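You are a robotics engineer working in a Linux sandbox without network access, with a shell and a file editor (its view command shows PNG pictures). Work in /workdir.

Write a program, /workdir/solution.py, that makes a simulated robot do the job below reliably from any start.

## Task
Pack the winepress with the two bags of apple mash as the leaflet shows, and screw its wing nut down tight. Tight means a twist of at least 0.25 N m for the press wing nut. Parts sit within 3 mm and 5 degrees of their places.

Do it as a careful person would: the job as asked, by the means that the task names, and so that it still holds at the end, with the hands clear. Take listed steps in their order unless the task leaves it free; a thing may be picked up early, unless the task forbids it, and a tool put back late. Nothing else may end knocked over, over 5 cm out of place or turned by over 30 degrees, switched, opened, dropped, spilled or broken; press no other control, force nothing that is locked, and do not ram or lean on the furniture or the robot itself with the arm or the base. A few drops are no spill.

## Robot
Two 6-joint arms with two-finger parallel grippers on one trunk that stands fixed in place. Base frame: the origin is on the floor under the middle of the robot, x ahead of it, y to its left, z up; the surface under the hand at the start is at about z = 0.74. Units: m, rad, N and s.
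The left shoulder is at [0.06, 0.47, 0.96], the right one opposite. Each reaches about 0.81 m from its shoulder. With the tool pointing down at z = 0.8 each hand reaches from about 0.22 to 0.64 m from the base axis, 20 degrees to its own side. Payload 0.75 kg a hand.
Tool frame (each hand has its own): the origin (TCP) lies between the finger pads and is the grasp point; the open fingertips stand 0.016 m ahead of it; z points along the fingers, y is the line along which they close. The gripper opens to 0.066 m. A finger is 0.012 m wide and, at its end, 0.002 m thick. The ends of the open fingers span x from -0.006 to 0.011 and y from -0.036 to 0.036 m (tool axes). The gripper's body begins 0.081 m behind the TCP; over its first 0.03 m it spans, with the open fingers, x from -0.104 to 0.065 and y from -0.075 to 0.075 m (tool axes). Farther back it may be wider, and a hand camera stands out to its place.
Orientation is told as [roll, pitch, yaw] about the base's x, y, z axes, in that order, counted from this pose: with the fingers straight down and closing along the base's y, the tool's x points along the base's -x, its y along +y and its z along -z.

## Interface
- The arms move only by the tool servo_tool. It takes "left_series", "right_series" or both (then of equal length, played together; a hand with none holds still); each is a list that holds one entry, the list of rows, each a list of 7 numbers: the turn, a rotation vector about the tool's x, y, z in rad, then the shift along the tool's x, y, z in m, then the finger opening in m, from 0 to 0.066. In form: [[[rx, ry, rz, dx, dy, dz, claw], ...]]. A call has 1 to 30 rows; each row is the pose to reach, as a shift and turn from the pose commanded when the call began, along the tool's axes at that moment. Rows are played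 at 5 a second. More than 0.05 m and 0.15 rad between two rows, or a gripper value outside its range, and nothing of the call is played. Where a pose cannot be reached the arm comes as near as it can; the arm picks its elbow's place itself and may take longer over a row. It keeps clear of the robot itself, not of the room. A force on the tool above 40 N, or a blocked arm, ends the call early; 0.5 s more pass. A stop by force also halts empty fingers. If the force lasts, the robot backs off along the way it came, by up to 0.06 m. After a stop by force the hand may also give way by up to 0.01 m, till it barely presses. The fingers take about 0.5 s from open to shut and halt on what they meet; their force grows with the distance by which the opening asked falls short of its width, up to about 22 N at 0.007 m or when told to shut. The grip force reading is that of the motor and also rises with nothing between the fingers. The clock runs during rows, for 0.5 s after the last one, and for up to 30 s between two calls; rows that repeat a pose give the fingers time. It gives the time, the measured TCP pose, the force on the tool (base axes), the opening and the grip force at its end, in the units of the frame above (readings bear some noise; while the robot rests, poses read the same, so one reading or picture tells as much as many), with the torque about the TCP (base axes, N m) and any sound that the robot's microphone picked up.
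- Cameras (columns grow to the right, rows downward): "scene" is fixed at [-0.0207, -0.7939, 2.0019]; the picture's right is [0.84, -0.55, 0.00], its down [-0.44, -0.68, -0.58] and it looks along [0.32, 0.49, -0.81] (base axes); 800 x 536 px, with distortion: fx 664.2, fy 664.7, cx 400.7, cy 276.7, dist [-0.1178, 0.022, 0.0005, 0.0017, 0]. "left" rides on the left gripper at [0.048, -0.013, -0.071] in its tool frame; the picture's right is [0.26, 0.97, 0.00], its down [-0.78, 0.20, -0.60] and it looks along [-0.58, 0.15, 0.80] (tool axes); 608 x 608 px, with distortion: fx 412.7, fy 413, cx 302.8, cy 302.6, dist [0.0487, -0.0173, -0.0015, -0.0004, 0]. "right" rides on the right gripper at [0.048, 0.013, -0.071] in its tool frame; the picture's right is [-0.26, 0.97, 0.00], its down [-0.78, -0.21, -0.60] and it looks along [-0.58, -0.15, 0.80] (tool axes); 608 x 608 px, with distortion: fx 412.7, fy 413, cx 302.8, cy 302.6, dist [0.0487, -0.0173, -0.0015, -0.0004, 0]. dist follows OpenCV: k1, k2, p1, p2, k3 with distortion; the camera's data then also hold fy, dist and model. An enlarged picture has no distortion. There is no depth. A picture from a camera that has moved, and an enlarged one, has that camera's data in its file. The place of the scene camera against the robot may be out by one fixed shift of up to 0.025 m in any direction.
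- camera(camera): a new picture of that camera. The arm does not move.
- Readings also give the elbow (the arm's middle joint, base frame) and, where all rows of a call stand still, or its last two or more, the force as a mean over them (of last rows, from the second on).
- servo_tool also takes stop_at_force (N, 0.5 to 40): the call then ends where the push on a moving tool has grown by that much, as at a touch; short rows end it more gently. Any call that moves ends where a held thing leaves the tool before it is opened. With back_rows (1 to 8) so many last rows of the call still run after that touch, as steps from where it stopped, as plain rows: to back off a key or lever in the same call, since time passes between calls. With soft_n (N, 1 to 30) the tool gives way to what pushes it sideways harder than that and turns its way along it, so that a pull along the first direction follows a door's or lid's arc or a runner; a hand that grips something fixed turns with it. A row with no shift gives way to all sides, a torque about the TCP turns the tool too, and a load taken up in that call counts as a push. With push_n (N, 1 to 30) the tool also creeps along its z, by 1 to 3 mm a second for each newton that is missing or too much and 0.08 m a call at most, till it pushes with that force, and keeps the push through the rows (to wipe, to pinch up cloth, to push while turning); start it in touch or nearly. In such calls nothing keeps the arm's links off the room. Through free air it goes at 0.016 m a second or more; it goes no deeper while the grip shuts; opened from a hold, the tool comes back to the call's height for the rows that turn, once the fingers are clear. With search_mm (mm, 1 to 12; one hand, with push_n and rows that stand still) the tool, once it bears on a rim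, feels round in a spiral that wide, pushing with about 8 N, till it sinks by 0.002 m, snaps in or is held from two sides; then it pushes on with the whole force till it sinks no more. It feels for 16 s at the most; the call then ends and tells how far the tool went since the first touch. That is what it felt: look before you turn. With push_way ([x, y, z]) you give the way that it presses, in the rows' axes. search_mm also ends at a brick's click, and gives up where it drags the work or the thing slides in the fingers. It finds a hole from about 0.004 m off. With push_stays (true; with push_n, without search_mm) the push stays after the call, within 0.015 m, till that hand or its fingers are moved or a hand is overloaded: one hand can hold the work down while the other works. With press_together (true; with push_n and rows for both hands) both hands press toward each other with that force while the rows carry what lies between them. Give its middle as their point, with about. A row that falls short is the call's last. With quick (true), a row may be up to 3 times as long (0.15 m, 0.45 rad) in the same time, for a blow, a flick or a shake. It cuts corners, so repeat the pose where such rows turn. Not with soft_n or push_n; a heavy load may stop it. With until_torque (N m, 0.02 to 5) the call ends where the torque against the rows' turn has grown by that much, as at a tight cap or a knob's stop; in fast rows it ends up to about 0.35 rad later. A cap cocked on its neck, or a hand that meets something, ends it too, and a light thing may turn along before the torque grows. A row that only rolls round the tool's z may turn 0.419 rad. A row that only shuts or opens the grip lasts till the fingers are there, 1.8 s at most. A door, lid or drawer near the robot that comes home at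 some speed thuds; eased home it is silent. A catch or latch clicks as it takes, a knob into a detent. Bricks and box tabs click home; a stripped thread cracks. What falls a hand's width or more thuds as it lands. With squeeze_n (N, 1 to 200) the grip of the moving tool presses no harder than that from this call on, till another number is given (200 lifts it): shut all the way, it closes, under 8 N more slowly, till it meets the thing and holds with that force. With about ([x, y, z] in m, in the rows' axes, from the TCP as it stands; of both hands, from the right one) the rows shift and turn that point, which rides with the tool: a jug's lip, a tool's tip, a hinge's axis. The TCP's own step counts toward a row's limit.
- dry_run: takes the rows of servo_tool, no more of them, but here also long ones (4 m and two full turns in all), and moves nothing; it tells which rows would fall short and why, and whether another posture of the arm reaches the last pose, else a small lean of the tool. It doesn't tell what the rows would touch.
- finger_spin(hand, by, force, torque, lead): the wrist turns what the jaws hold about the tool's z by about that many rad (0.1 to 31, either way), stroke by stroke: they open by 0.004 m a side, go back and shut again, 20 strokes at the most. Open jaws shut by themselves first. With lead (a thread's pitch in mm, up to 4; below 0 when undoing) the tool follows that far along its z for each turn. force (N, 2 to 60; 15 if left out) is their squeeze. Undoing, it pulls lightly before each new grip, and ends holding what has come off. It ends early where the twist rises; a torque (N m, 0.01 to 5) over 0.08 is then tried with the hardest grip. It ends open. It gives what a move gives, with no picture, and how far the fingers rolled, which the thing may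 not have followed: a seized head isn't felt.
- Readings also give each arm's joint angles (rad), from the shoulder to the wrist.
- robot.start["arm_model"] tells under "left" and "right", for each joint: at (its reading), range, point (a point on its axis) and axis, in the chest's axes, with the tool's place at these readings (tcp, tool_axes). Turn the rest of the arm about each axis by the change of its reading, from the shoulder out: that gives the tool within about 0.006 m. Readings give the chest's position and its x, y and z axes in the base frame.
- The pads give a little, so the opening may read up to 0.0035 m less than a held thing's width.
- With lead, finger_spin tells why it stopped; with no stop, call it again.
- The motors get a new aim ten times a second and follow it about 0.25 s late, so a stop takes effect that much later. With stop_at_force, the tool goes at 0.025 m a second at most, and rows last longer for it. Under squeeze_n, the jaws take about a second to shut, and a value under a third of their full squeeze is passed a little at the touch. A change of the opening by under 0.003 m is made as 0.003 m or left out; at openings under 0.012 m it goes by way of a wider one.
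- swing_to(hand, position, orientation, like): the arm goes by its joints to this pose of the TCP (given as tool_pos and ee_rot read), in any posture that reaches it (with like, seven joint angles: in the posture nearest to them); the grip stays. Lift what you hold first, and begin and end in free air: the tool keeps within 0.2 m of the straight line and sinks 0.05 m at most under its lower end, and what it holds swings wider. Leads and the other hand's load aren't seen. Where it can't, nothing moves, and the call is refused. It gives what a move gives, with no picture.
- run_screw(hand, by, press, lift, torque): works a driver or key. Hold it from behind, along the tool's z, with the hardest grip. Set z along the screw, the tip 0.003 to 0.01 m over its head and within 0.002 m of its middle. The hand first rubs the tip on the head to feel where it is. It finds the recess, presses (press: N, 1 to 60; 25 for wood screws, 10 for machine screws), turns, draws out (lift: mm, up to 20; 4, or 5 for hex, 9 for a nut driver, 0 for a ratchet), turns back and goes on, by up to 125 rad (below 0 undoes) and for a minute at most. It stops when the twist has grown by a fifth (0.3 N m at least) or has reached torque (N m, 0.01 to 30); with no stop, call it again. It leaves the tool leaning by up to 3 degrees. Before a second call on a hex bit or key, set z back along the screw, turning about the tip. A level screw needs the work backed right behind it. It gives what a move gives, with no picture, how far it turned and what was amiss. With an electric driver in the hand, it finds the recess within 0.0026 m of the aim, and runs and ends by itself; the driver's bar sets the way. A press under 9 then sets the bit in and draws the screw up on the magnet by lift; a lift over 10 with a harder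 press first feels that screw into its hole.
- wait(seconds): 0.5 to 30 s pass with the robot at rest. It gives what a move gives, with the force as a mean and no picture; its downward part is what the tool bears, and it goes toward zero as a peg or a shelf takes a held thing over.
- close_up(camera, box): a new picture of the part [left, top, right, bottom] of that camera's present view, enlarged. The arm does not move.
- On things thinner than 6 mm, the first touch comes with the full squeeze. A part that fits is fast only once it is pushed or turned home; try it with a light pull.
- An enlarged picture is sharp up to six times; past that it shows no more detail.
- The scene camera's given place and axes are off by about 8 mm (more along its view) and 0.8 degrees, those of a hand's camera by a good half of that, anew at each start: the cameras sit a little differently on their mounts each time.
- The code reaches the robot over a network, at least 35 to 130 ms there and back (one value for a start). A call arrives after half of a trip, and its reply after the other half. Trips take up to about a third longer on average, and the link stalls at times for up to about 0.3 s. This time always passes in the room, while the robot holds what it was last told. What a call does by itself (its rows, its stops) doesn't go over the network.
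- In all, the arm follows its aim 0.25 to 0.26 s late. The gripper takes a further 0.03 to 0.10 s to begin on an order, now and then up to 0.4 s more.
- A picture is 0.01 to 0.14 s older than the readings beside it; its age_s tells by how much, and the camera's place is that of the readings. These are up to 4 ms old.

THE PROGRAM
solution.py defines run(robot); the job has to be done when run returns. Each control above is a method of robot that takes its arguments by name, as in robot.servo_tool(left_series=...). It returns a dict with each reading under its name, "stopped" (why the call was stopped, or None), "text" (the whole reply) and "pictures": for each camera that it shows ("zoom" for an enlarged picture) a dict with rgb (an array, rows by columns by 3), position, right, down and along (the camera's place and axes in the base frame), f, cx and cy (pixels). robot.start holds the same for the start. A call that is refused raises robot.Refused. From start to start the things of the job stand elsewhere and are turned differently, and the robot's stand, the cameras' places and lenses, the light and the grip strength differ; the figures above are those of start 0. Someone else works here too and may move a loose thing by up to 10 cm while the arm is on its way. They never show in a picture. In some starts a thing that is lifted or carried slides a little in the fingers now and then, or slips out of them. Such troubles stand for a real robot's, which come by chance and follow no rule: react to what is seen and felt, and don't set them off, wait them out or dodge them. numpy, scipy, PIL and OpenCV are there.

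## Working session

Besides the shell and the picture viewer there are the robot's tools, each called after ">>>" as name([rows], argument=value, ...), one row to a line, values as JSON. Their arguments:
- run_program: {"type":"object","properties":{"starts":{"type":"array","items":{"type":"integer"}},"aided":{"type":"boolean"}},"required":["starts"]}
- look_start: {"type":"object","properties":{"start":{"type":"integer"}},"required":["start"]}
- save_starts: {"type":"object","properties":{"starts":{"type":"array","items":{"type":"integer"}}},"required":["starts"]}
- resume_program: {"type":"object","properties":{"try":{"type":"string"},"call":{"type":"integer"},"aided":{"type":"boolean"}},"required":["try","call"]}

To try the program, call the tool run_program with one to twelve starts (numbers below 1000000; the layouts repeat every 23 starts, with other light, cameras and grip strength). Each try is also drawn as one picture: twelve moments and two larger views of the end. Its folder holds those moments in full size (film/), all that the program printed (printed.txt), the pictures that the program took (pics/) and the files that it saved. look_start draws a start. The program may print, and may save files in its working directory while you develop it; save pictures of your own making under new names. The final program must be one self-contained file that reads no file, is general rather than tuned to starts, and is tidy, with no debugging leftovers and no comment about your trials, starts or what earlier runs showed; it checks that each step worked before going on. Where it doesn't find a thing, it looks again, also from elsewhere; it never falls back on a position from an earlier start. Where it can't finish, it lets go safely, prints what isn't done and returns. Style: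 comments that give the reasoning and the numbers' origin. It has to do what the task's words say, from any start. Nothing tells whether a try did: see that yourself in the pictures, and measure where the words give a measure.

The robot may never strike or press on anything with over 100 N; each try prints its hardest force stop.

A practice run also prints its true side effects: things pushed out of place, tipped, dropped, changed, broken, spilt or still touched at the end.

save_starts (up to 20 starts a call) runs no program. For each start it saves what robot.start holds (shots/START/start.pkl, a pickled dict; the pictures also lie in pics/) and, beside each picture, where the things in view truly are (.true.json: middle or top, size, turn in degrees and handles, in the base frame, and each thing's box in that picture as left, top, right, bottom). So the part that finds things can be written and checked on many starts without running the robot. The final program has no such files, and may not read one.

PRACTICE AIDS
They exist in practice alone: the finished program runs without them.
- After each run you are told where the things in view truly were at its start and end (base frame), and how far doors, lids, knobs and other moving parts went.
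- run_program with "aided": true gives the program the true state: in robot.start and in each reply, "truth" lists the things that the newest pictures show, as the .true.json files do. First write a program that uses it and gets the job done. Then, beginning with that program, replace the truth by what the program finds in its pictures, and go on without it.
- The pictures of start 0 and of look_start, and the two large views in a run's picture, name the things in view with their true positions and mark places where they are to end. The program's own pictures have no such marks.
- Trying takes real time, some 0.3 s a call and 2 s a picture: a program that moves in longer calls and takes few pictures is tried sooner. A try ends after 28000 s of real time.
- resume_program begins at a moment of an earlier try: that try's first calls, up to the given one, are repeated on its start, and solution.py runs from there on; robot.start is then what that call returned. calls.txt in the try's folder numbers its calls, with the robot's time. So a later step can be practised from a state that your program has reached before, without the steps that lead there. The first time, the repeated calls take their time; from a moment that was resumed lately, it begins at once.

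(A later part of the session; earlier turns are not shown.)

```bash
cd /workdir && cat src/45_search.py src/50_arm.py src/55_kinds.py
```

```text
# ---------------------------------------------------------------- finding things anew

class Evidence:
    """What one view says for and against a thing of each colour standing within `area`
    (x0, x1, y0, y1). What the robot hides, or a known body accounts for, says nothing."""

    def __init__(self, view, known, area):
        self.view, self.area = view, area + np.array([0.02, -0.05, 0.05, -0.05])
        origin = view.camera.pose[:3, 3]
        away = norm(np.array([np.mean(area[:2]), np.mean(area[2:]), TABLE]) - origin)
        self.stride = max(int(round(2 * MM * view.focal / away)), 1)
        self.cell = self.stride * away / view.focal
        self.like = np.dstack([shrunk(layer, self.stride) for layer in np.dsplit(colour_chances(view.rgb), 2)]) @ ALIKE
        self.account_for(known)

    def account_for(self, known):
        view, size = self.view, self.like.shape[:2]
        rays = view.rays(cell_middles(size, self.stride).reshape(-1, 2))
        _, body, _, colour, _ = (x.reshape(*size, -1) for x in trace(known + view.hiders, view.camera.pose[:3, 3], rays))
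        plain = np.where(colour == PAPER, 1 - self.like[..., GREEN, None], np.take_along_axis(self.like, colour, 2))
        plain = np.where(body >= len(known), 1, np.minimum(1.3 * plain, 1) * (body >= 0))[..., 0]
        self.open = 1 - ndimage.maximum_filter(plain, 3).astype(np.float32)

    def matches(self, shape, period=2 * np.pi, rest=np.eye(4), tries=20):
        """The best few (score, pose) for a shape that lies on the table the way `rest` says."""
        view, area, colours = self.view, self.area, np.unique(shape.colour)
        coarse = max(int(round(shape.radius / 30 / self.cell)), 1)
        stride, radius = coarse * self.stride, shape.radius / (coarse * self.cell)
        # Inside the outline the right colour counts 1, the bare table -1 and any other thing -0.4;
        # just outside it the table counts 1 and the thing's main colour -1.
        green, own = self.like[..., GREEN], self.like[..., shape.colour[0]]
        layers = [1.4 * self.like[..., c] - 0.6 * green - 0.4 for c in colours] + [green - own]
        layers = shrunk(np.dstack(layers) * self.open[..., None], coarse)
        middle = apply(rest, shape.middle)
        spots = view.on_level(cell_middles(layers.shape[:2], stride), TABLE + middle[2])
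        within = ((spots[..., :2] > area[::2]) & (spots[..., :2] < area[1::2])).all(-1)
        crowd = cv2.GaussianBlur(shrunk(self.like[..., colours].max(-1) * self.open, coarse) * within, (0, 0), 0.25 * radius)
        peaks = (crowd == ndimage.maximum_filter(crowd, int(0.6 * radius) | 1)) & (crowd > 0.1) & within
        found = []
        for spot in spots[peaks][np.argsort(-crowd[peaks])[:tries]]:
            yaws = np.arange(0, period, 15 * DEG)
            for reach in (0.7 * radius, 0.15 * radius):
                options = [self.slide(shape, pose(spot, about(2, yaw)) @ pose(-middle) @ rest, layers, stride, int(reach) + 1)
                           + (yaw,) for yaw in yaws]
                score, spot, yaw = max(options, key=lambda option: option[0])
                yaws = yaw + np.linspace(-10, 10, 5) * DEG
            if ((spot[:2] > area[::2]) & (spot[:2] < area[1::2])).all():
                found.append((score, pose(spot, about(2, yaw)) @ pose(-middle) @ rest))
        return sorted(found, key=lambda match: -match[0])

    def slide(self, shape, at, layers, stride, reach):
        """Draw the shape at a pose and slide the drawing over the picture: best score and place."""
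        view, centre = self.view, apply(at, shape.middle)
        outline = view.project(apply(at, shape.corners)) / stride
        low, high = np.floor(outline.min(0)).astype(int) - 3, np.ceil(outline.max(0)).astype(int) + 3
        if (high - low).max() > 200:
            return -1.0, centre
        grid = cell_middles((high - low)[::-1], stride) + low * stride
        depth, piece, _ = shape.cast(apply(inv(at), view.camera.pose[:3, 3]), view.rays(grid.reshape(-1, 2)) @ at[:3, :3])
        labels = np.where(depth < np.inf, shape.colour[piece], -1).reshape(grid.shape[:2])
        inside = labels >= 0
        rim = ndimage.binary_dilation(inside, iterations=3) & ~inside
        drawing = np.dstack([0.6 * (labels == c) / max(inside.sum(), 1) for c in np.unique(shape.colour)]
                            + [0.4 * rim / max(rim.sum(), 1)])
        window = cv2.warpAffine(layers, np.c_[np.eye(2), reach - low], tuple(map(int, high - low + 2 * reach)),
                                flags=cv2.INTER_NEAREST)
        _, score, _, best = cv2.minMaxLoc(cv2.matchTemplate(window, drawing.astype(np.float32), cv2.TM_CCORR))
        return score, view.on_level(view.project(centre) + (np.array(best) - reach) * stride, centre[2])


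def shrunk(image, stride):
    rows, columns = (n // stride for n in image.shape[:2])
    return cv2.resize(image[:rows * stride, :columns * stride], (columns, rows), interpolation=cv2.INTER_AREA)


def cell_middles(size, stride):
    return (np.dstack(np.indices(size)[::-1]) + 0.5) * stride - 0.5


def table_area(view):
    """The rectangle (x0, x1, y0, y1) that the green top covers."""
    green = ndimage.binary_opening(shrunk(colour_chances(view.rgb)[..., GREEN], 4) > 0.7, iterations=3)
    patches, _ = ndimage.label(green)
    sizes = np.bincount(patches.ravel())
    spots = view.on_level(cell_middles(green.shape, 4)[green & (sizes[patches] > 0.03 * green.sum())], TABLE)
    return np.percentile(spots[:, :2], (0.1, 99.9), axis=0).T.ravel()


# ---------------------------------------------------------------- the arms

# Link lengths, the upper arm's kink and the joints' ranges (less a margin), from robot.start["arm_model"].
# The wrist's pitch is kept from straight, where its two rolls could not be told apart.
UPPER, FORE, HAND, KINK = 0.30594, 0.3, 0.2, 0.1974
LOWEST = np.array([-2.9, -1.7, 0.62, -2.6, 0.22, -2.98])
HIGHEST = np.array([2.9, 1.17, 2.95, 2.6, 2.12, 2.98])
WIDE_OPEN = 0.066
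COUNT = 0.00153                     # one step of a joint's encoder, rad


class Trouble(Exception):
    """A step did not work out; the caller may try it again."""


def forward(q):
    """Elbow, wrist and tool pose, counted from the shoulder, for joint angles [..., 6]."""
    waist = about(2, q[..., 0])
    elbow = UPPER * (waist @ about(1, q[..., 1] + KINK))[..., 2]
    fore = waist @ about(1, q[..., 1] + q[..., 2])
    wrist = elbow + FORE * fore[..., 2]
    rot = fore @ about(2, q[..., 3]) @ about(1, q[..., 4]) @ about(2, q[..., 5])
    return elbow, wrist, pose(wrist + HAND * rot[..., 2], rot)


def inverse(tool):
    """The joint angles for tool poses; a pose out of reach gives a straight elbow."""
    x, y, z = np.moveaxis(tool[..., :3, 3] - HAND * tool[..., :3, 2], -1, 0)
    bend = np.arccos(np.clip((x * x + y * y + z * z - UPPER ** 2 - FORE ** 2) / (2 * UPPER * FORE), -1, 1))
    waist = np.arctan2(y, x)
    lean = np.arctan2(np.hypot(x, y), z) - np.arctan2(FORE * np.sin(bend), UPPER + FORE * np.cos(bend))
    m = about(1, -lean - bend) @ about(2, -waist) @ tool[..., :3, :3]
    return np.stack([waist, lean - KINK, bend + KINK, np.arctan2(m[..., 1, 2], m[..., 0, 2]),
                     np.arccos(np.clip(m[..., 2, 2], -1, 1)), np.arctan2(m[..., 2, 1], -m[..., 2, 0])], -1)


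def reachable(q):
    return ((q > LOWEST) & (q < HIGHEST)).all(-1)


def strides(q):
    """The steps between postures, each as a share of what one row may move."""
    tool = forward(q)[2]
    cosine = ((tool[1:, :3, :3] * tool[:-1, :3, :3]).sum((1, 2)) - 1) / 2
    return np.maximum(norm(np.diff(tool[:, :3, 3], axis=0)) / 0.05, np.arccos(np.clip(cosine, -1, 1)) / 0.15)


def between(path, spacing):
    """The path through joint space, filled in so that no joint steps farther than `spacing`."""
    legs = [np.linspace(a, b, int(abs(b - a).max() / spacing) + 2)[1:] for a, b in zip(path, path[1:])]
    return np.vstack([path[:1], *legs])


class Arm:
    """One arm: where its tool truly is for a reading, and how to get it to a pose despite friction.
    Joint angles are kept as read, mirrored for the left arm so that one model serves both."""

    def __init__(self, robot, name):
        self.robot, self.name, self.side = robot, name, 1 if name == "left" else -1
        self.mirror = np.array([-self.side, 1, 1, -self.side, 1, -self.side])
        self.shoulder = pose((0.06, 0.47 * self.side, 0.96))
        self.parked = np.array([-1.7 * self.side, -0.4, 1.97, 0, 1.57, 0])     # over the plinth, out of all pictures' way
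        self.read(robot.start)
        stated = Rotation.from_euler("xyz", robot.start[name + "_ee_rot"]).as_matrix() @ np.diag([-1, 1, -1])
        self.given_mount = inv(pose(robot.start[name + "_tool_pos"], stated)) @ stated_pose(robot.start["pictures"][name])
        # What the readings get wrong: six joint offsets, the pose of the base, that of the camera.
        self.errors, self.sightings = np.zeros(18), []
        self.fix = np.eye(4)                # what the latest picture adds to that, good only nearby
        self.opening, self.load, self.grip = WIDE_OPEN, None, np.eye(4)
        self.goal, self.way, self.learnt = self.q.copy(), np.zeros(6), np.zeros((2, 6))
        self.palm, self.sent = palm_shape(self.side), None

    def read(self, reply):
        self.q = np.array(reply[self.name + "_joint angles"])[[0, 1, 3, 4, 5, 6]] * self.mirror
        self.width, self.force = reply[self.name + "_width"], np.array(reply[self.name + "_wrist_force"])

    # -- the calibrated model

    @property
    def base(self):
        return self.fix @ self.shoulder @ step(self.errors[6:12])

    @property
    def mount(self):
        return self.given_mount @ step(self.errors[12:])

    def tool(self, q=None):
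        return self.base @ forward((self.q if q is None else q) + self.errors[:6])[2]

    def joints(self, tool):
        return inverse(inv(self.base) @ tool) - self.errors[:6]

    def calibrate(self):
        """Fit the errors to the sightings: (reading, camera pose, information), where a sighting
        without a reading is that of the camera against its own fingers."""
        spread = np.r_[[0.05] * 6, 0.03, 0.03, 0.004, 0.006, 0.006, 0.03, [0.007] * 3, [0.012] * 3]
        floor = np.diag(np.r_[[0.5 * MM] * 3, [0.1 * DEG] * 3] ** 2)
        roots = [np.linalg.inv(np.linalg.cholesky(np.linalg.inv(information + np.eye(6)) + floor))
                 for _, _, information in self.sightings]

        def misses(e):
            base, mount = self.shoulder @ step(e[6:12]), self.given_mount @ step(e[12:])
            rows = [root @ step_of(inv(seen) @ (mount if q is None else base @ forward(q + e[:6])[2] @ mount))
                    for (q, seen, _), root in zip(self.sightings, roots)]
            return np.concatenate(rows + [e / spread])

        self.errors = least_squares(misses, self.errors, x_scale=spread, loss="soft_l1", f_scale=2.0).x
        self.fix = np.eye(4)
        return norm(misses(self.errors)[:-18].reshape(-1, 6))

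    def capsules(self):
        """The arm as (end, end, radius): column, upper arm, forearm, wrist, hand, housing."""
        elbow, wrist, _ = forward(self.q + self.errors[:6])
        chain = apply(self.base, [(0, 0, -0.2), (0, 0, 0), elbow, wrist])
        motor, tip, housing = apply(self.tool(), [(0, 0, -0.13), (0, 0, -0.05), (-0.09, 0, -0.12)])
        return list(zip([*chain, motor, motor], [*chain[1:], motor, tip, housing], (0.09, 0.05, 0.045, 0.045, 0.09, 0.045)))

    def fingers(self, frame, shapes=FAT_FINGERS, rough=None):
        return [Body(shapes[side], frame @ flat(y=side * self.width / 2), rough=rough) for side in (1, -1)]

    def bodies(self):
        """What of this arm may stand between another camera and a thing."""
        parts = self.fingers(self.tool()) + [Body(self.palm, self.tool())]
        for a, b, _ in self.capsules()[:4]:
            axis = unit(b - a)
            across = unit(np.cross(axis, (0.6, 0.8, 0.01)))
            parts.append(Body(limb_shape(round(norm(b - a), 2)), pose(a, np.c_[across, np.cross(axis, across), axis])))
        return parts

    # -- moving

    def lead(self, q, way):
        """How far the command has to run ahead of joints that move the given way (-1 or 1 each).
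        Sag and friction were measured by stepping the joints to and fro; at the shoulder both
        grow with the weight's moment. What a move shows beyond that is kept in `learnt`."""
        elbow, wrist, _ = forward(q)
        moment = 6.7 * UPPER * np.sin(q[1] + KINK) + 10.9 * np.hypot(*wrist[:2])
        sag = np.array([0, 0.002 + 0.0032 * moment, 0.0055, 0, 0, 0])
        friction = np.array([0.003, 0.005 + 0.0011 * moment, 0.008, 0.003, 0.004, 0.003])
        return way * friction - sag + self.learnt[(way > 0).astype(int), np.arange(6)]

    def anchor(self):
        """Rows count from the commanded pose, which is not told at the start or after a stop.
        A swing to where the arm already is makes it known."""
        self.goal, self.way = self.q.copy(), np.zeros(6)
        self.learnt[:] = 0
        aim = self.q + self.lead(self.q, self.way)
        self.sent = self.shoulder @ forward(aim)[2]
        angles = Rotation.from_matrix(self.sent[:3, :3] @ np.diag([-1, 1, -1])).as_euler("xyz")
        try:
            self.read(self.robot.swing_to(hand=self.name, position=self.sent[:3, 3].tolist(), orientation=angles.tolist(),
                                          like=np.insert(aim * self.mirror, 2, 0).tolist()))
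            self.anchored = True
        except self.robot.Refused:
            self.anchored = False

    def play(self, tools, **options):
        """Send commanded poses as rows. Returns why the robot stopped, if it did."""
        for first in range(0, len(tools), 30):
            rows = [np.r_[np.roll(step_of(inv(self.sent) @ t), 3), self.opening].tolist() for t in tools[first:first + 30]]
            reply = self.robot.servo_tool(**{self.name + "_series": [rows]}, **options)
            self.read(reply)
            self.sent = tools[first:first + 30][-1]
            if reply["stopped"]:
                self.goal, self.way, self.anchored = self.q.copy(), np.zeros(6), False
                self.sent = self.shoulder @ forward(self.q)[2]
                return reply["stopped"]
        return None

    def follow(self, path, pace=0.8, free=True):
        """Run through joint waypoints, easing in and out. `pace` is a share of the top speed; a
        move that is not `free` may end in touch, so its end says nothing about friction."""
        fine = between(np.vstack([self.goal, path]), 0.02)
        run = np.r_[0, np.cumsum(strides(fine) + 1e-9)]
        count = int(run[-1] / pace + 2 * min(run[-1] / pace, 1)) + 1
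        speeds = np.minimum(np.minimum(np.arange(count) + 1, count - np.arange(count)), 3)
        stations = np.stack([np.interp(np.cumsum(speeds) / speeds.sum() * run[-1], run, joint) for joint in fine.T], 1)
        aims, turned_at, before = [inverse(inv(self.shoulder) @ self.sent)], self.q.copy(), self.q
        self.learnt *= np.exp(-run[-1] / 20)
        for q in stations:
            going = abs(q - turned_at) > 0.6 * COUNT
            self.way, turned_at = np.where(going, np.sign(q - turned_at), self.way), np.where(going, q, turned_at)
            aim = q + self.lead(q, self.way)
            aims += list(np.linspace(aims[-1], aim, int(strides(np.array([aims[-1], aim]))[0] / 0.92) + 2)[1:])
        stopped = self.play(self.shoulder @ forward(np.array(aims[1:] + aims[-1:]))[2])
        if stopped:
            raise Trouble(f"the {self.name} arm was stopped: {stopped}")
        self.goal = stations[-1]
        short = self.goal - self.q
        if free:
            moved, row = abs(self.q - before) > 1.5 * COUNT, (self.way > 0).astype(int)
            self.learnt[row, np.arange(6)] += np.clip(short, -0.01, 0.01)
            self.learnt[1 - row, np.arange(6)] += 0.5 * moved * np.clip(short, -0.01, 0.01)
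            self.learnt = np.clip(self.learnt, -0.025, 0.025)
            if abs(short).max() > 0.08:
                raise Trouble(f"the {self.name} arm fell short of its goal")

    def line(self, end, start=None):
        """Joint waypoints for a straight move of the tool, or None if it can't be made."""
        start = self.tool(self.goal) if start is None else start
        shift, swing = end[:3, 3] - start[:3, 3], turn_of(end[:3, :3] @ start[:3, :3].T)
        shares = np.linspace(0, 1, int(max(norm(shift) / 0.01, norm(swing) / 0.05)) + 2)[:, None]
        path = self.joints(pose(start[:3, 3] + shares * shift, Rotation.from_rotvec(shares * swing).as_matrix() @ start[:3, :3]))
        loose = ((path > LOWEST - 0.1 * (np.arange(6) != 5) - 0.05) & (path < HIGHEST + 0.04)).all()
        return path if loose and abs(np.diff(path, axis=0)).max() < 0.5 else None

    def slide_to(self, end, pace=0.3, within=None, free=True):
        """Move the tool straight to a pose and, if asked, creep on till it reads `within` of it."""
        path = self.line(end)
        if path is None:
            raise Trouble(f"the {self.name} arm can't reach there")
        self.follow(path[1:], pace, free)
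        for _ in range(4 if within else 0):
            miss = step_of(inv(end) @ self.tool())
            if norm(miss[:3]) + 0.04 * norm(miss[3:]) < within:
                break
            self.follow(path[-1:], pace)

    def set_fingers(self, opening, **options):
        self.opening = float(np.clip(opening, 0, WIDE_OPEN))
        self.play(np.array([self.sent] * 3), **options)


# ---------------------------------------------------------------- how each part is held and where it goes

PAD = np.array([3.7, 0, 8]) * MM    # middle of the fingertips' gripping faces, in the tool's axes
DOWN = np.diag([-1.0, 1.0, -1.0])   # the tool's axes when it points down and closes along y


class Kind:
    """A sort of part. `sites` are the places to pinch it: x, y, z and width in mm, the direction
    of closing in degrees from y, and a cost. At each site the hand may lean about the closing
    line, which clears the spindle and lengthens the reach, and face either way. `way` leads into
    the part's place: (outwards, upwards) in mm. `period` is the turn after which it looks alike."""

    def __init__(self, name, shape, count, period, sites=(), way=(), rough=0.3 * MM):
        self.name, self.shape, self.count, self.period, self.rough = name, shape, count, period, rough
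        self.way, grasps, widths, costs = np.array(way) * MM, [], [], []
        for x, y, z, width, angle, cost in sites:
            # Tipping the closing line as well makes the part turn as it is gripped: a last resort.
            for roll in (0,) if cost else (0, 14, -14, 25, -25, 34, -34):
                for lean in (0, 10, -10, 20, -20, 28, -28, 36, -36, 44, -44, 52, -52, 60, -60):
                    for flip in (0, np.pi):
                        rot = about(2, angle * DEG) @ about(0, roll * DEG) @ about(1, lean * DEG) @ DOWN @ about(2, flip)
                        grasps.append(pose(np.array([x, y, z + abs(roll) / 8]) * MM, rot) @ pose(-PAD))
                        widths.append((width + abs(roll) / 4) * MM)
                        costs.append(cost + (lean / 40) ** 2 + (4 + abs(roll) / 5 if roll else 0))
        self.grasps, self.widths, self.costs = np.array(grasps), np.array(widths), np.array(costs)


def bag_site(along, height):
    back = np.sqrt(53 ** 2 - max(abs(along) - 5, 0) ** 2)
    return (9 + back) / 2, along, height, back - 9, 90, abs(along) / 20 + (height - 50) / 20


BAGS = Kind("bag", BAG, 2, 2 * np.pi, [bag_site(y, z) for y in (0, 16, -16, 21, -21) for z in (50, 56)],
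            [(14, 40), (7, 5), (0, 3)], rough=0.9 * MM)
# The fingers take a stave's top, where they stay above the bag and the outer one bears on the hoop.
BASKETS = Kind("basket half", BASKET, 2, 2 * np.pi,
               [(62.2 * np.cos(a), 62.2 * np.sin(a), 86, 9.9, 90 + a / DEG, round(abs(a) - 0.19, 1) * 1.5) for a in STAVES[1:-1]],
               [(9, 95), (9, 20), (0, 3)])
PINS = Kind("pin", PIN, 2, np.pi, [(0, 0, 11, 7.2, 0, 0), (0, 0, 11, 31.6, 90, 0.3)], [(0, 42), (0, 27)])
BOARDS = Kind("board", BOARD, 2, 2 * np.pi, [(28.1, y, 24.5, 17.7, 90, abs(y) / 25) for y in (0, 12, -12, 22, -22)],
              [(14, 30), (0, 17), (0, 3)])
BLOCKS = Kind("block", BLOCK, 4, np.pi, [(x, 0, 14, 24, 0, abs(x) / 25) for x in (0, 14, -14, 22, -22)], [(8, 25), (0, 3)])
NUTS = Kind("wing nut", NUT, 1, np.pi, [(0, 0, 22, 31.4, a, abs(a) / 30) for a in (0, 15, -15, 30, -30)], [(0, 28), (0, 11)])
HOLDERS = Kind("pin holder", HOLDER, 1, np.pi)
KINDS = (BAGS, BASKETS, BOARDS, BLOCKS, NUTS, HOLDERS)


class Thing(Body):
    """A loose part; `place` is the place in the press that it has been put to, if any."""

    def __init__(self, kind, at):
        super().__init__(kind.shape, at, rough=kind.rough)
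        self.kind, self.place = kind, None

    @property
    def middle(self):
        return apply(self.pose, self.shape.middle)


class Place:
    """Where a part belongs: a frame whose x points away from the spindle, and the turns about
    its z at which the part is right."""

    def __init__(self, kind, frame, turns=(0,)):
        self.kind, self.frame, self.turns = kind, frame, np.array(turns, float)

    def target(self, turned_by, out=0.0, up=0.0):
        return self.frame @ flat(out, 0, up, turned_by)

    def nearest_turn(self, at):
        return self.turns[abs(wrap(self.turns - yaw_of(inv(self.frame) @ at))).argmin()]

    def miss(self, at):
        """How far a part at this pose is from the place: in m at its middle, and in rad."""
        target, middle = self.target(self.nearest_turn(at)), self.kind.shape.middle
        return norm(apply(at, middle) - apply(target, middle)), norm(turn_of((inv(target) @ at)[:3, :3]))


def leaflet_steps(press):
    """The places, step by step as the leaflet has them. The heights are those of the parts piled
    up: platform 64, bags 68, boards 30, blocks 22; the baskets stand on the tray's floor."""
    def pair(kind, out, height, angle=0.0, turns=(0,)):
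        return [Place(kind, press @ flat(yaw=angle + half) @ flat(out * MM, 0, height * MM), turns) for half in (0, np.pi)]

    across = (np.pi / 2, -np.pi / 2)
    return [pair(BAGS, 0, 64), pair(BASKETS, 0, 56), pair(PINS, SOCKET[1], 146, np.pi / 2, across), pair(BOARDS, 0, 132),
            pair(BLOCKS, 28, 162, np.pi / 2, across), pair(BLOCKS, 28, 184, 0, across),
            [Place(NUTS, press @ flat(z=217 * MM), np.arange(24) * 15 * DEG)]]
```

```bash
cd /workdir && cat src/60_room.py src/65_plan.py
```

```text
# ---------------------------------------------------------------- keeping clear

WIDE = 16 * MM                      # berth on the way from one spot to another
SNUG = 1.2 * MM                     # least gap beside a finger that pictures guide


def to_segment(points, a, b):
    along = b - a
    share = ((points - a) * along).sum(-1, keepdims=True) / (along * along).sum(-1, keepdims=True)
    return norm(points - a - np.clip(share, 0, 1) * along)


def carry(tools, points):
    return (points @ np.swapaxes(tools[:, :3, :3], 1, 2) + tools[:, None, :3, 3]).astype(np.float32)


def gaps_to(points, bodies, far):
    """For points [pose, point, xyz]: each pose's least distance from the bodies, up to `far`."""
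    every = points.reshape(-1, 3)
    gap, low = np.full(len(every), far), np.flatnonzero(every[:, 2] < TABLE + 0.27 + far)
    for body in bodies:
        local = (every[low] - body.pose[:3, 3].astype(np.float32)) @ body.pose[:3, :3].astype(np.float32)
        near = np.flatnonzero((abs(local - body.shape.middle) < body.shape.half + far).all(1))
        for part in (near[k:k + 8000] for k in range(0, len(near), 8000)):
            gap[low[part]] = np.minimum(gap[low[part]], body.shape.distance(local[part]))
    return gap.reshape(points.shape[:2]).min(1)


class Room:
    """Everything that one arm must not touch: bodies, the table, the walls and the robot itself."""

    def __init__(self, arm, other, bodies, area):
        self.arm, self.other, self.bodies, self.area = arm, other, bodies, area

    def gaps(self, points, bodies, far):
        x, y, z = np.moveaxis(points, -1, 0)
        # Walls stand behind and to the left of the table; the robot's plinth is 0.09 higher than it.
        room = np.minimum.reduce([z - TABLE, self.area[1] - x, np.maximum(self.area[3] + 0.02 - y, 0.2 - x),
                                  np.maximum(z - TABLE - 0.09, x - 0.2)])
        return np.minimum(room.min(1), gaps_to(points, bodies, far))

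    def clearance(self, q, opening, grip=None, shape=None, between_fingers=(), fine=True, far=WIDE + 2 * MM):
        """The least gap for each posture. The hand's body and the arm, which pictures don't guide,
        count as fatter than they are. `shape` rides in the hand at the pose `grip`."""
        arm, spacing = self.arm, (4 if fine else 9) * MM
        elbow, wrist, tools = forward(q + arm.errors[:6])
        elbow, wrist, tools = apply(arm.base, elbow), apply(arm.base, wrist), arm.base @ tools
        points = [part[side].cloud(step_size) + (0, side * opening / 2, 0) for side in (1, -1)
                  for part, step_size in ((FINGER_TIPS, spacing), (FINGERS, 2 * spacing))]
        if shape is not None:
            points.append(apply(grip, shape.cloud(9 * MM)))
        limbs = np.stack([*np.linspace(elbow, wrist, 9), wrist + 0.04 * tools[:, :3, 2]], 1)
        everything = self.bodies + list(between_fingers)
        fingers = carry(tools, np.vstack(points))
        gap = [self.gaps(fingers, self.bodies, far), np.where(gaps_to(fingers, between_fingers, MM) > 0, far, -far),
               self.gaps(carry(tools, arm.palm.cloud(14 * MM)), everything, far + 6 * MM) - 6 * MM,
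               self.gaps(limbs.astype(np.float32), everything, far + 0.042) - 0.042]
        hand = carry(tools, np.vstack([arm.palm.cloud(30 * MM), *(p[::6] for p in points)]))
        shoulder = arm.base[:3, 3]
        for a, b, radius in ((shoulder - 0.2 * UP, shoulder, 0.09), (shoulder, elbow[:, None], 0.05)):
            gap.append(to_segment(hand, a, b).min(1) - radius)
        # The housing behind the hand swings close to the forearm; that gap is known well.
        housing = carry(tools, arm.palm.pieces[2])
        gap.append(np.where(to_segment(housing, elbow[:, None], wrist[:, None]).min(1) > 0.036, far, -far))
        for a, b, radius in self.other.capsules() if self.other else ():
            gap += [to_segment(hand, a, b).min(1) - radius, to_segment(limbs, a, b).min(1) - radius - 0.04]
        return np.min(gap, 0)

    def ways_out(self, q, count, chance):
        """Postures near one: the hand raised, drawn aside and, if need be, tipped a little."""
        tool = self.arm.tool(q)
        shifts = chance.normal(0, 0.4, (count, 3)) + 0.7 * UP - 0.3 * tool[:3, 2]
        shifts *= chance.uniform(0.02, 0.28, (count, 1))
        swings = Rotation.from_rotvec(chance.normal(0, 1.2, (count, 3)) * norm(shifts)[:, None] * chance.random((count, 1)))
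        others = self.arm.joints(pose(tool[:3, 3] + shifts, swings.as_matrix() @ tool[:3, :3]))
        return np.vstack([q, others[reachable(others) & (abs(others - q).max(1) < 1.3)]])

    def route(self, goal, berth=WIDE):
        """Up to three straight legs in joint space from the arm's present goal to another."""
        arm, ends, chance = self.arm, np.array([self.arm.goal, goal]), np.random.default_rng(0)
        load = (arm.grip, arm.load.shape) if arm.load else (None, None)
        opening, end_tools = arm.width if arm.load else arm.opening, arm.tool(ends)
        end_gaps = self.clearance(ends, opening, *load, fine=False, far=berth)
        end_gaps = np.minimum(end_gaps - MM, 0.6 * end_gaps)

        def clear(q):
            # Near either end the gap need only grow from what it is there. Elsewhere the
            # fingers stay above the tallest loose part, wherever that may have been put.
            tools = arm.tool(q)
            away = norm(tools[:, None, :3, 3] - end_tools[:, :3, 3]) + 0.06 * norm(norm(tools[:, None, :3, :3] - end_tools[:, :3, :3]))
            good = tools[:, 2, 3] > np.minimum((end_tools[:, 2, 3] - 0.004 + 0.3 * away).min(1), TABLE + 0.12)
            need = np.minimum((end_gaps + 0.12 * away).min(1), berth)
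            for part in np.array_split(np.flatnonzero(good), good.sum() // 64 + 1) if good.any() else ():
                good[part] = self.clearance(q[part], opening, *load, fine=False, far=berth + 2 * MM) >= need[part]
            return good

        def sifted(a, b, levels):
            left = np.arange(len(a))
            for share in (k / 2 ** level for level in range(1, levels + 1) for k in range(1, 2 ** level, 2)):
                left = left[clear(a[left] + share * (b[left] - a[left]))] if len(left) else left
            return left

        def length(a, b):
            return norm((a - b) * (0.5, 0.5, 0.35, 0.15, 0.2, 0.08))

        for count in (12, 40, 100, 300):
            vias = [self.ways_out(q, count, chance) for q in ends]
            vias = [v[clear(v)] for v in vias]
            vias = [v[sifted(np.tile(q, (len(v), 1)), v, 3)][:40] for q, v in zip(ends, vias)]
            a, b = np.repeat(vias[0], len(vias[1]), 0), np.tile(vias[1], (len(vias[0]), 1))
            left = sifted(a, b, 3)
            for k in left[np.argsort(length(ends[0], a[left]) + length(a[left], b[left]) + length(b[left], goal))][:30]:
                stops = [ends[0], a[k], b[k], goal]
                if clear(between(stops, 0.025)).all():
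                    return [q for before, q in zip(stops, stops[1:]) if abs(q - before).max() > 0]
            berth *= 1 if count < 100 else 0.6
        raise Trouble(f"no clear way for the {arm.name} arm")


# ---------------------------------------------------------------- choosing grasps

LOOK = 70 * MM                      # the hand looks at a part from this far back along its fingers
LIFT = 18 * MM
ROOMY, NARROW = 14 * MM, 5 * MM     # how much wider than a part the fingers open, with and without room


def backed(tools, by):
    return tools @ flat(z=-by)


def strain(arm, tools):
    """What it costs the arm to take up all of these poses [pose, grasp]: nothing well inside its
    range, more with a nearly straight elbow or wrist, where friction tells most, and inf beyond."""
    q = arm.joints(np.array(tools))
    cost = (np.maximum(1.1 - q[..., 2], 0) / 0.4) ** 2 + (np.maximum(0.6 - q[..., 4], 0) / 0.35) ** 2
    cost += (np.maximum(abs(q[..., 5]) - 2.6, 0) / 0.3) ** 2 + (np.maximum(q[..., 4] - 1.8, 0) / 0.3) ** 2
    steady = abs(np.diff(q, axis=0)).max(-1).max(0) < 1.5
    return np.where(reachable(q).all(0) & steady, cost.max(0), np.inf)


def tightness(gap):
    return np.inf if gap < SNUG else 2 * max(1 - gap / (5 * MM), 0) ** 2


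def lift_of(kind):
    return LIFT + (24 * MM if kind is PINS else 0)      # a pin's prongs have to leave their holes


def pick_strain(arm, kind, tools):
    return strain(arm, [backed(tools, LOOK), tools, shifted(tools, lift_of(kind) * UP)])


def place_strain(arm, place, turned_by, grasps):
    tools = [place.target(turned_by, out, up) @ grasps for out, up in (*place.kind.way, (0, 0))]
    twists = (15 * DEG, 30 * DEG, 45 * DEG) if place.kind is NUTS else ()       # to start its thread
    tools += [place.target(turned_by - twist) @ grasps for twist in twists]
    return strain(arm, tools + [backed(tools[-1], LOOK)])


def reach_gap(room, kind, at, grasp, opening):
    """The least gap as open fingers go to or come from a part at this pose."""
    q = room.arm.joints(np.array([backed(at @ grasp, by) for by in (0, 0.012, 0.03, 0.05, LOOK)]))
    return room.clearance(q, min(opening, WIDE_OPEN), between_fingers=[Body(kind.shape, at)], far=6 * MM).min()


def place_gap(room, place, turned_by, grasp, width):
    kind = place.kind
    tools = np.array([place.target(turned_by, out, up) @ grasp for out, up in (*kind.way, (0, 0))])
    gap = room.clearance(between(room.arm.joints(tools), 0.04), width, far=6 * MM).min()
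    return gap if gap < SNUG else min(gap, reach_gap(room, kind, place.target(turned_by), grasp, width + NARROW))


def cheapest(offers, surcharge, tries=150):
    """The (cost, offer) with the least sum of its known cost and a surcharge that is slow to work out."""
    best = np.inf, None
    for cost, *offer in sorted(offers, key=lambda o: o[0])[:tries]:
        if cost >= best[0]:
            break
        best = min(best, (cost + surcharge(*offer), offer), key=lambda b: b[0])
    return best


class Planner:
    """Weighs the ways of bringing one of some things to one of some places."""

    def __init__(self, bench, things, places):
        self.bench, self.things, self.places, self.kind = bench, things, places, places[0].kind
        self.place_cost, self.pick_cost = lru_cache(None)(self.place_cost), lru_cache(None)(self.pick_cost)
        # For each arm and grasp that can serve a place: (cost, arm, grasp's number, place, turn).
        self.endings = []
        for arm in bench.arms:
            for place in places:
                for turned_by in place.turns:
                    costs = self.kind.costs + place_strain(arm, place, turned_by, self.kind.grasps)
                    self.endings += [(costs[k], arm, k, place, turned_by) for k in np.flatnonzero((costs < np.inf) & (self.kind.costs < 4))]

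    def place_cost(self, arm, k, place, turned_by):
        room = self.bench.room(arm, [t for t in self.things if t.place is place or t is arm.load])
        return tightness(place_gap(room, place, turned_by, self.kind.grasps[k], self.kind.widths[k]))

    def pick_cost(self, arm, k, thing):
        room, kind = self.bench.room(arm, [thing]), self.kind
        return tightness(reach_gap(room, kind, thing.pose, kind.grasps[k], kind.widths[k] + NARROW + 2 * MM))

    def pick(self):
        """(arm, grasp's number, thing): for one move if that is cheap, else for the first of two,
        between which the part is set down nearer to the press or better turned."""
        kind = self.kind
        strains = {(arm, thing): pick_strain(arm, kind, thing.pose @ kind.grasps) for arm in self.bench.arms for thing in self.things}
        taken = {thing.place for thing in self.things}
        offers = [(cost + 0.5 * strains[arm, thing][k], arm, k, thing, place, turned_by)
                  for cost, arm, k, place, turned_by in self.endings for thing in self.things
                  if thing.place is place or place not in taken]

        def surcharge(arm, k, thing, place, turned_by):
            cost = self.place_cost(arm, k, place, turned_by)
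            return cost if cost == np.inf else cost + self.pick_cost(arm, k, thing)

        cost, offer = cheapest(offers, surcharge, tries=400)
        if offer:
            return offer[:3]
        offers = [(kind.costs[k] + 0.5 * costs[k], arm, k, thing)
                  for (arm, thing), costs in strains.items() for k in np.flatnonzero(costs < np.inf)]
        cost, offer = cheapest(offers, self.pick_cost, tries=400)
        if offer is None:
            raise Trouble(f"no grasp reaches a {kind.name}")
        return offer

    def place(self, arm):
        """(place, turn) for the part as it now lies in the hand, or None."""
        grasp, room = inv(arm.grip), self.bench.room(arm, [arm.load])
        taken = {thing.place for thing in self.things if thing is not arm.load}
        offers = [(place_strain(arm, place, turned_by, grasp[None])[0], place, turned_by)
                  for place in self.places if place not in taken for turned_by in place.turns]
        return cheapest(offers, lambda place, turned_by: tightness(place_gap(room, place, turned_by, grasp, arm.width) + 0.5 * MM))[1]

    def stopover(self, arm):
        """A free spot on the table where the held part can be set down and taken up again for its
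        place. Failing that, the one most easily reached, from where it can be moved on once more."""
        kind, area, room, grasp = self.kind, self.bench.area, self.bench.room(arm, [arm.load]), inv(arm.grip)
        x, y, yaw = (v.ravel() for v in np.meshgrid(np.arange(area[0] + 0.04, 0.66, 0.02), np.arange(-0.45, 0.45, 0.02),
                                                    np.arange(24) * 15 * DEG))
        poses = pose(np.c_[x, y, np.full(x.size, TABLE)], about(2, yaw)) @ pose(-kind.shape.middle * (1, 1, 0))
        down = pick_strain(arm, kind, poses @ grasp)
        down += 2 * norm(poses[:, :2, 3] - arm.load.pose[:2, 3]) + 3 * norm(poses[:, :2, 3] - self.bench.press.pose[:2, 3])
        poses, down = poses[down < np.inf], down[down < np.inf]
        outline = kind.shape.cloud(9 * MM)
        outline = outline[np.unique(np.round(outline / (14 * MM, 14 * MM, 45 * MM)), axis=0, return_index=True)[1]]
        for points in (outline[::12], outline):
            spread = carry(poses, points)
            free = (spread[..., 0].min(1) > area[0] + 0.02) & (gaps_to(spread, room.bodies, 0.012) > 0.01)
            poses, down = poses[free], down[free]

        @lru_cache(None)
        def set_down(n):
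            return tightness(reach_gap(room, kind, poses[n], grasp, arm.width + ROOMY))

        def surcharge(n, taker, k):
            if set_down(n) == np.inf:
                return np.inf
            opening = kind.widths[k] + ROOMY
            return set_down(n) + tightness(reach_gap(self.bench.room(taker, [arm.load]), kind, poses[n], kind.grasps[k], opening))

        onward, served = [], 0
        for cost, taker, k, place, turned_by in sorted(self.endings, key=lambda ending: ending[0]):
            costs = cost + down + pick_strain(taker, kind, poses @ kind.grasps[k])
            if served < 20 and (costs < np.inf).any() and self.place_cost(taker, k, place, turned_by) < np.inf:
                costs += self.place_cost(taker, k, place, turned_by)
                onward += [(costs[n], n, taker, k) for n in np.argsort(costs)[:60:2] if costs[n] < np.inf]
                served += 1
        easiest = np.argsort(kind.costs)[:1]
        nearer = [(cost + down[n], n, arm, k) for k in easiest
                  for n, cost in enumerate(pick_strain(arm, kind, poses @ kind.grasps[k]))]
        offer = cheapest(onward, surcharge, tries=400)[1] or cheapest(nearer, surcharge)[1]
        if offer is None:
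            raise Trouble(f"no free spot for the {kind.name}")
        return poses[offer[0]]
```

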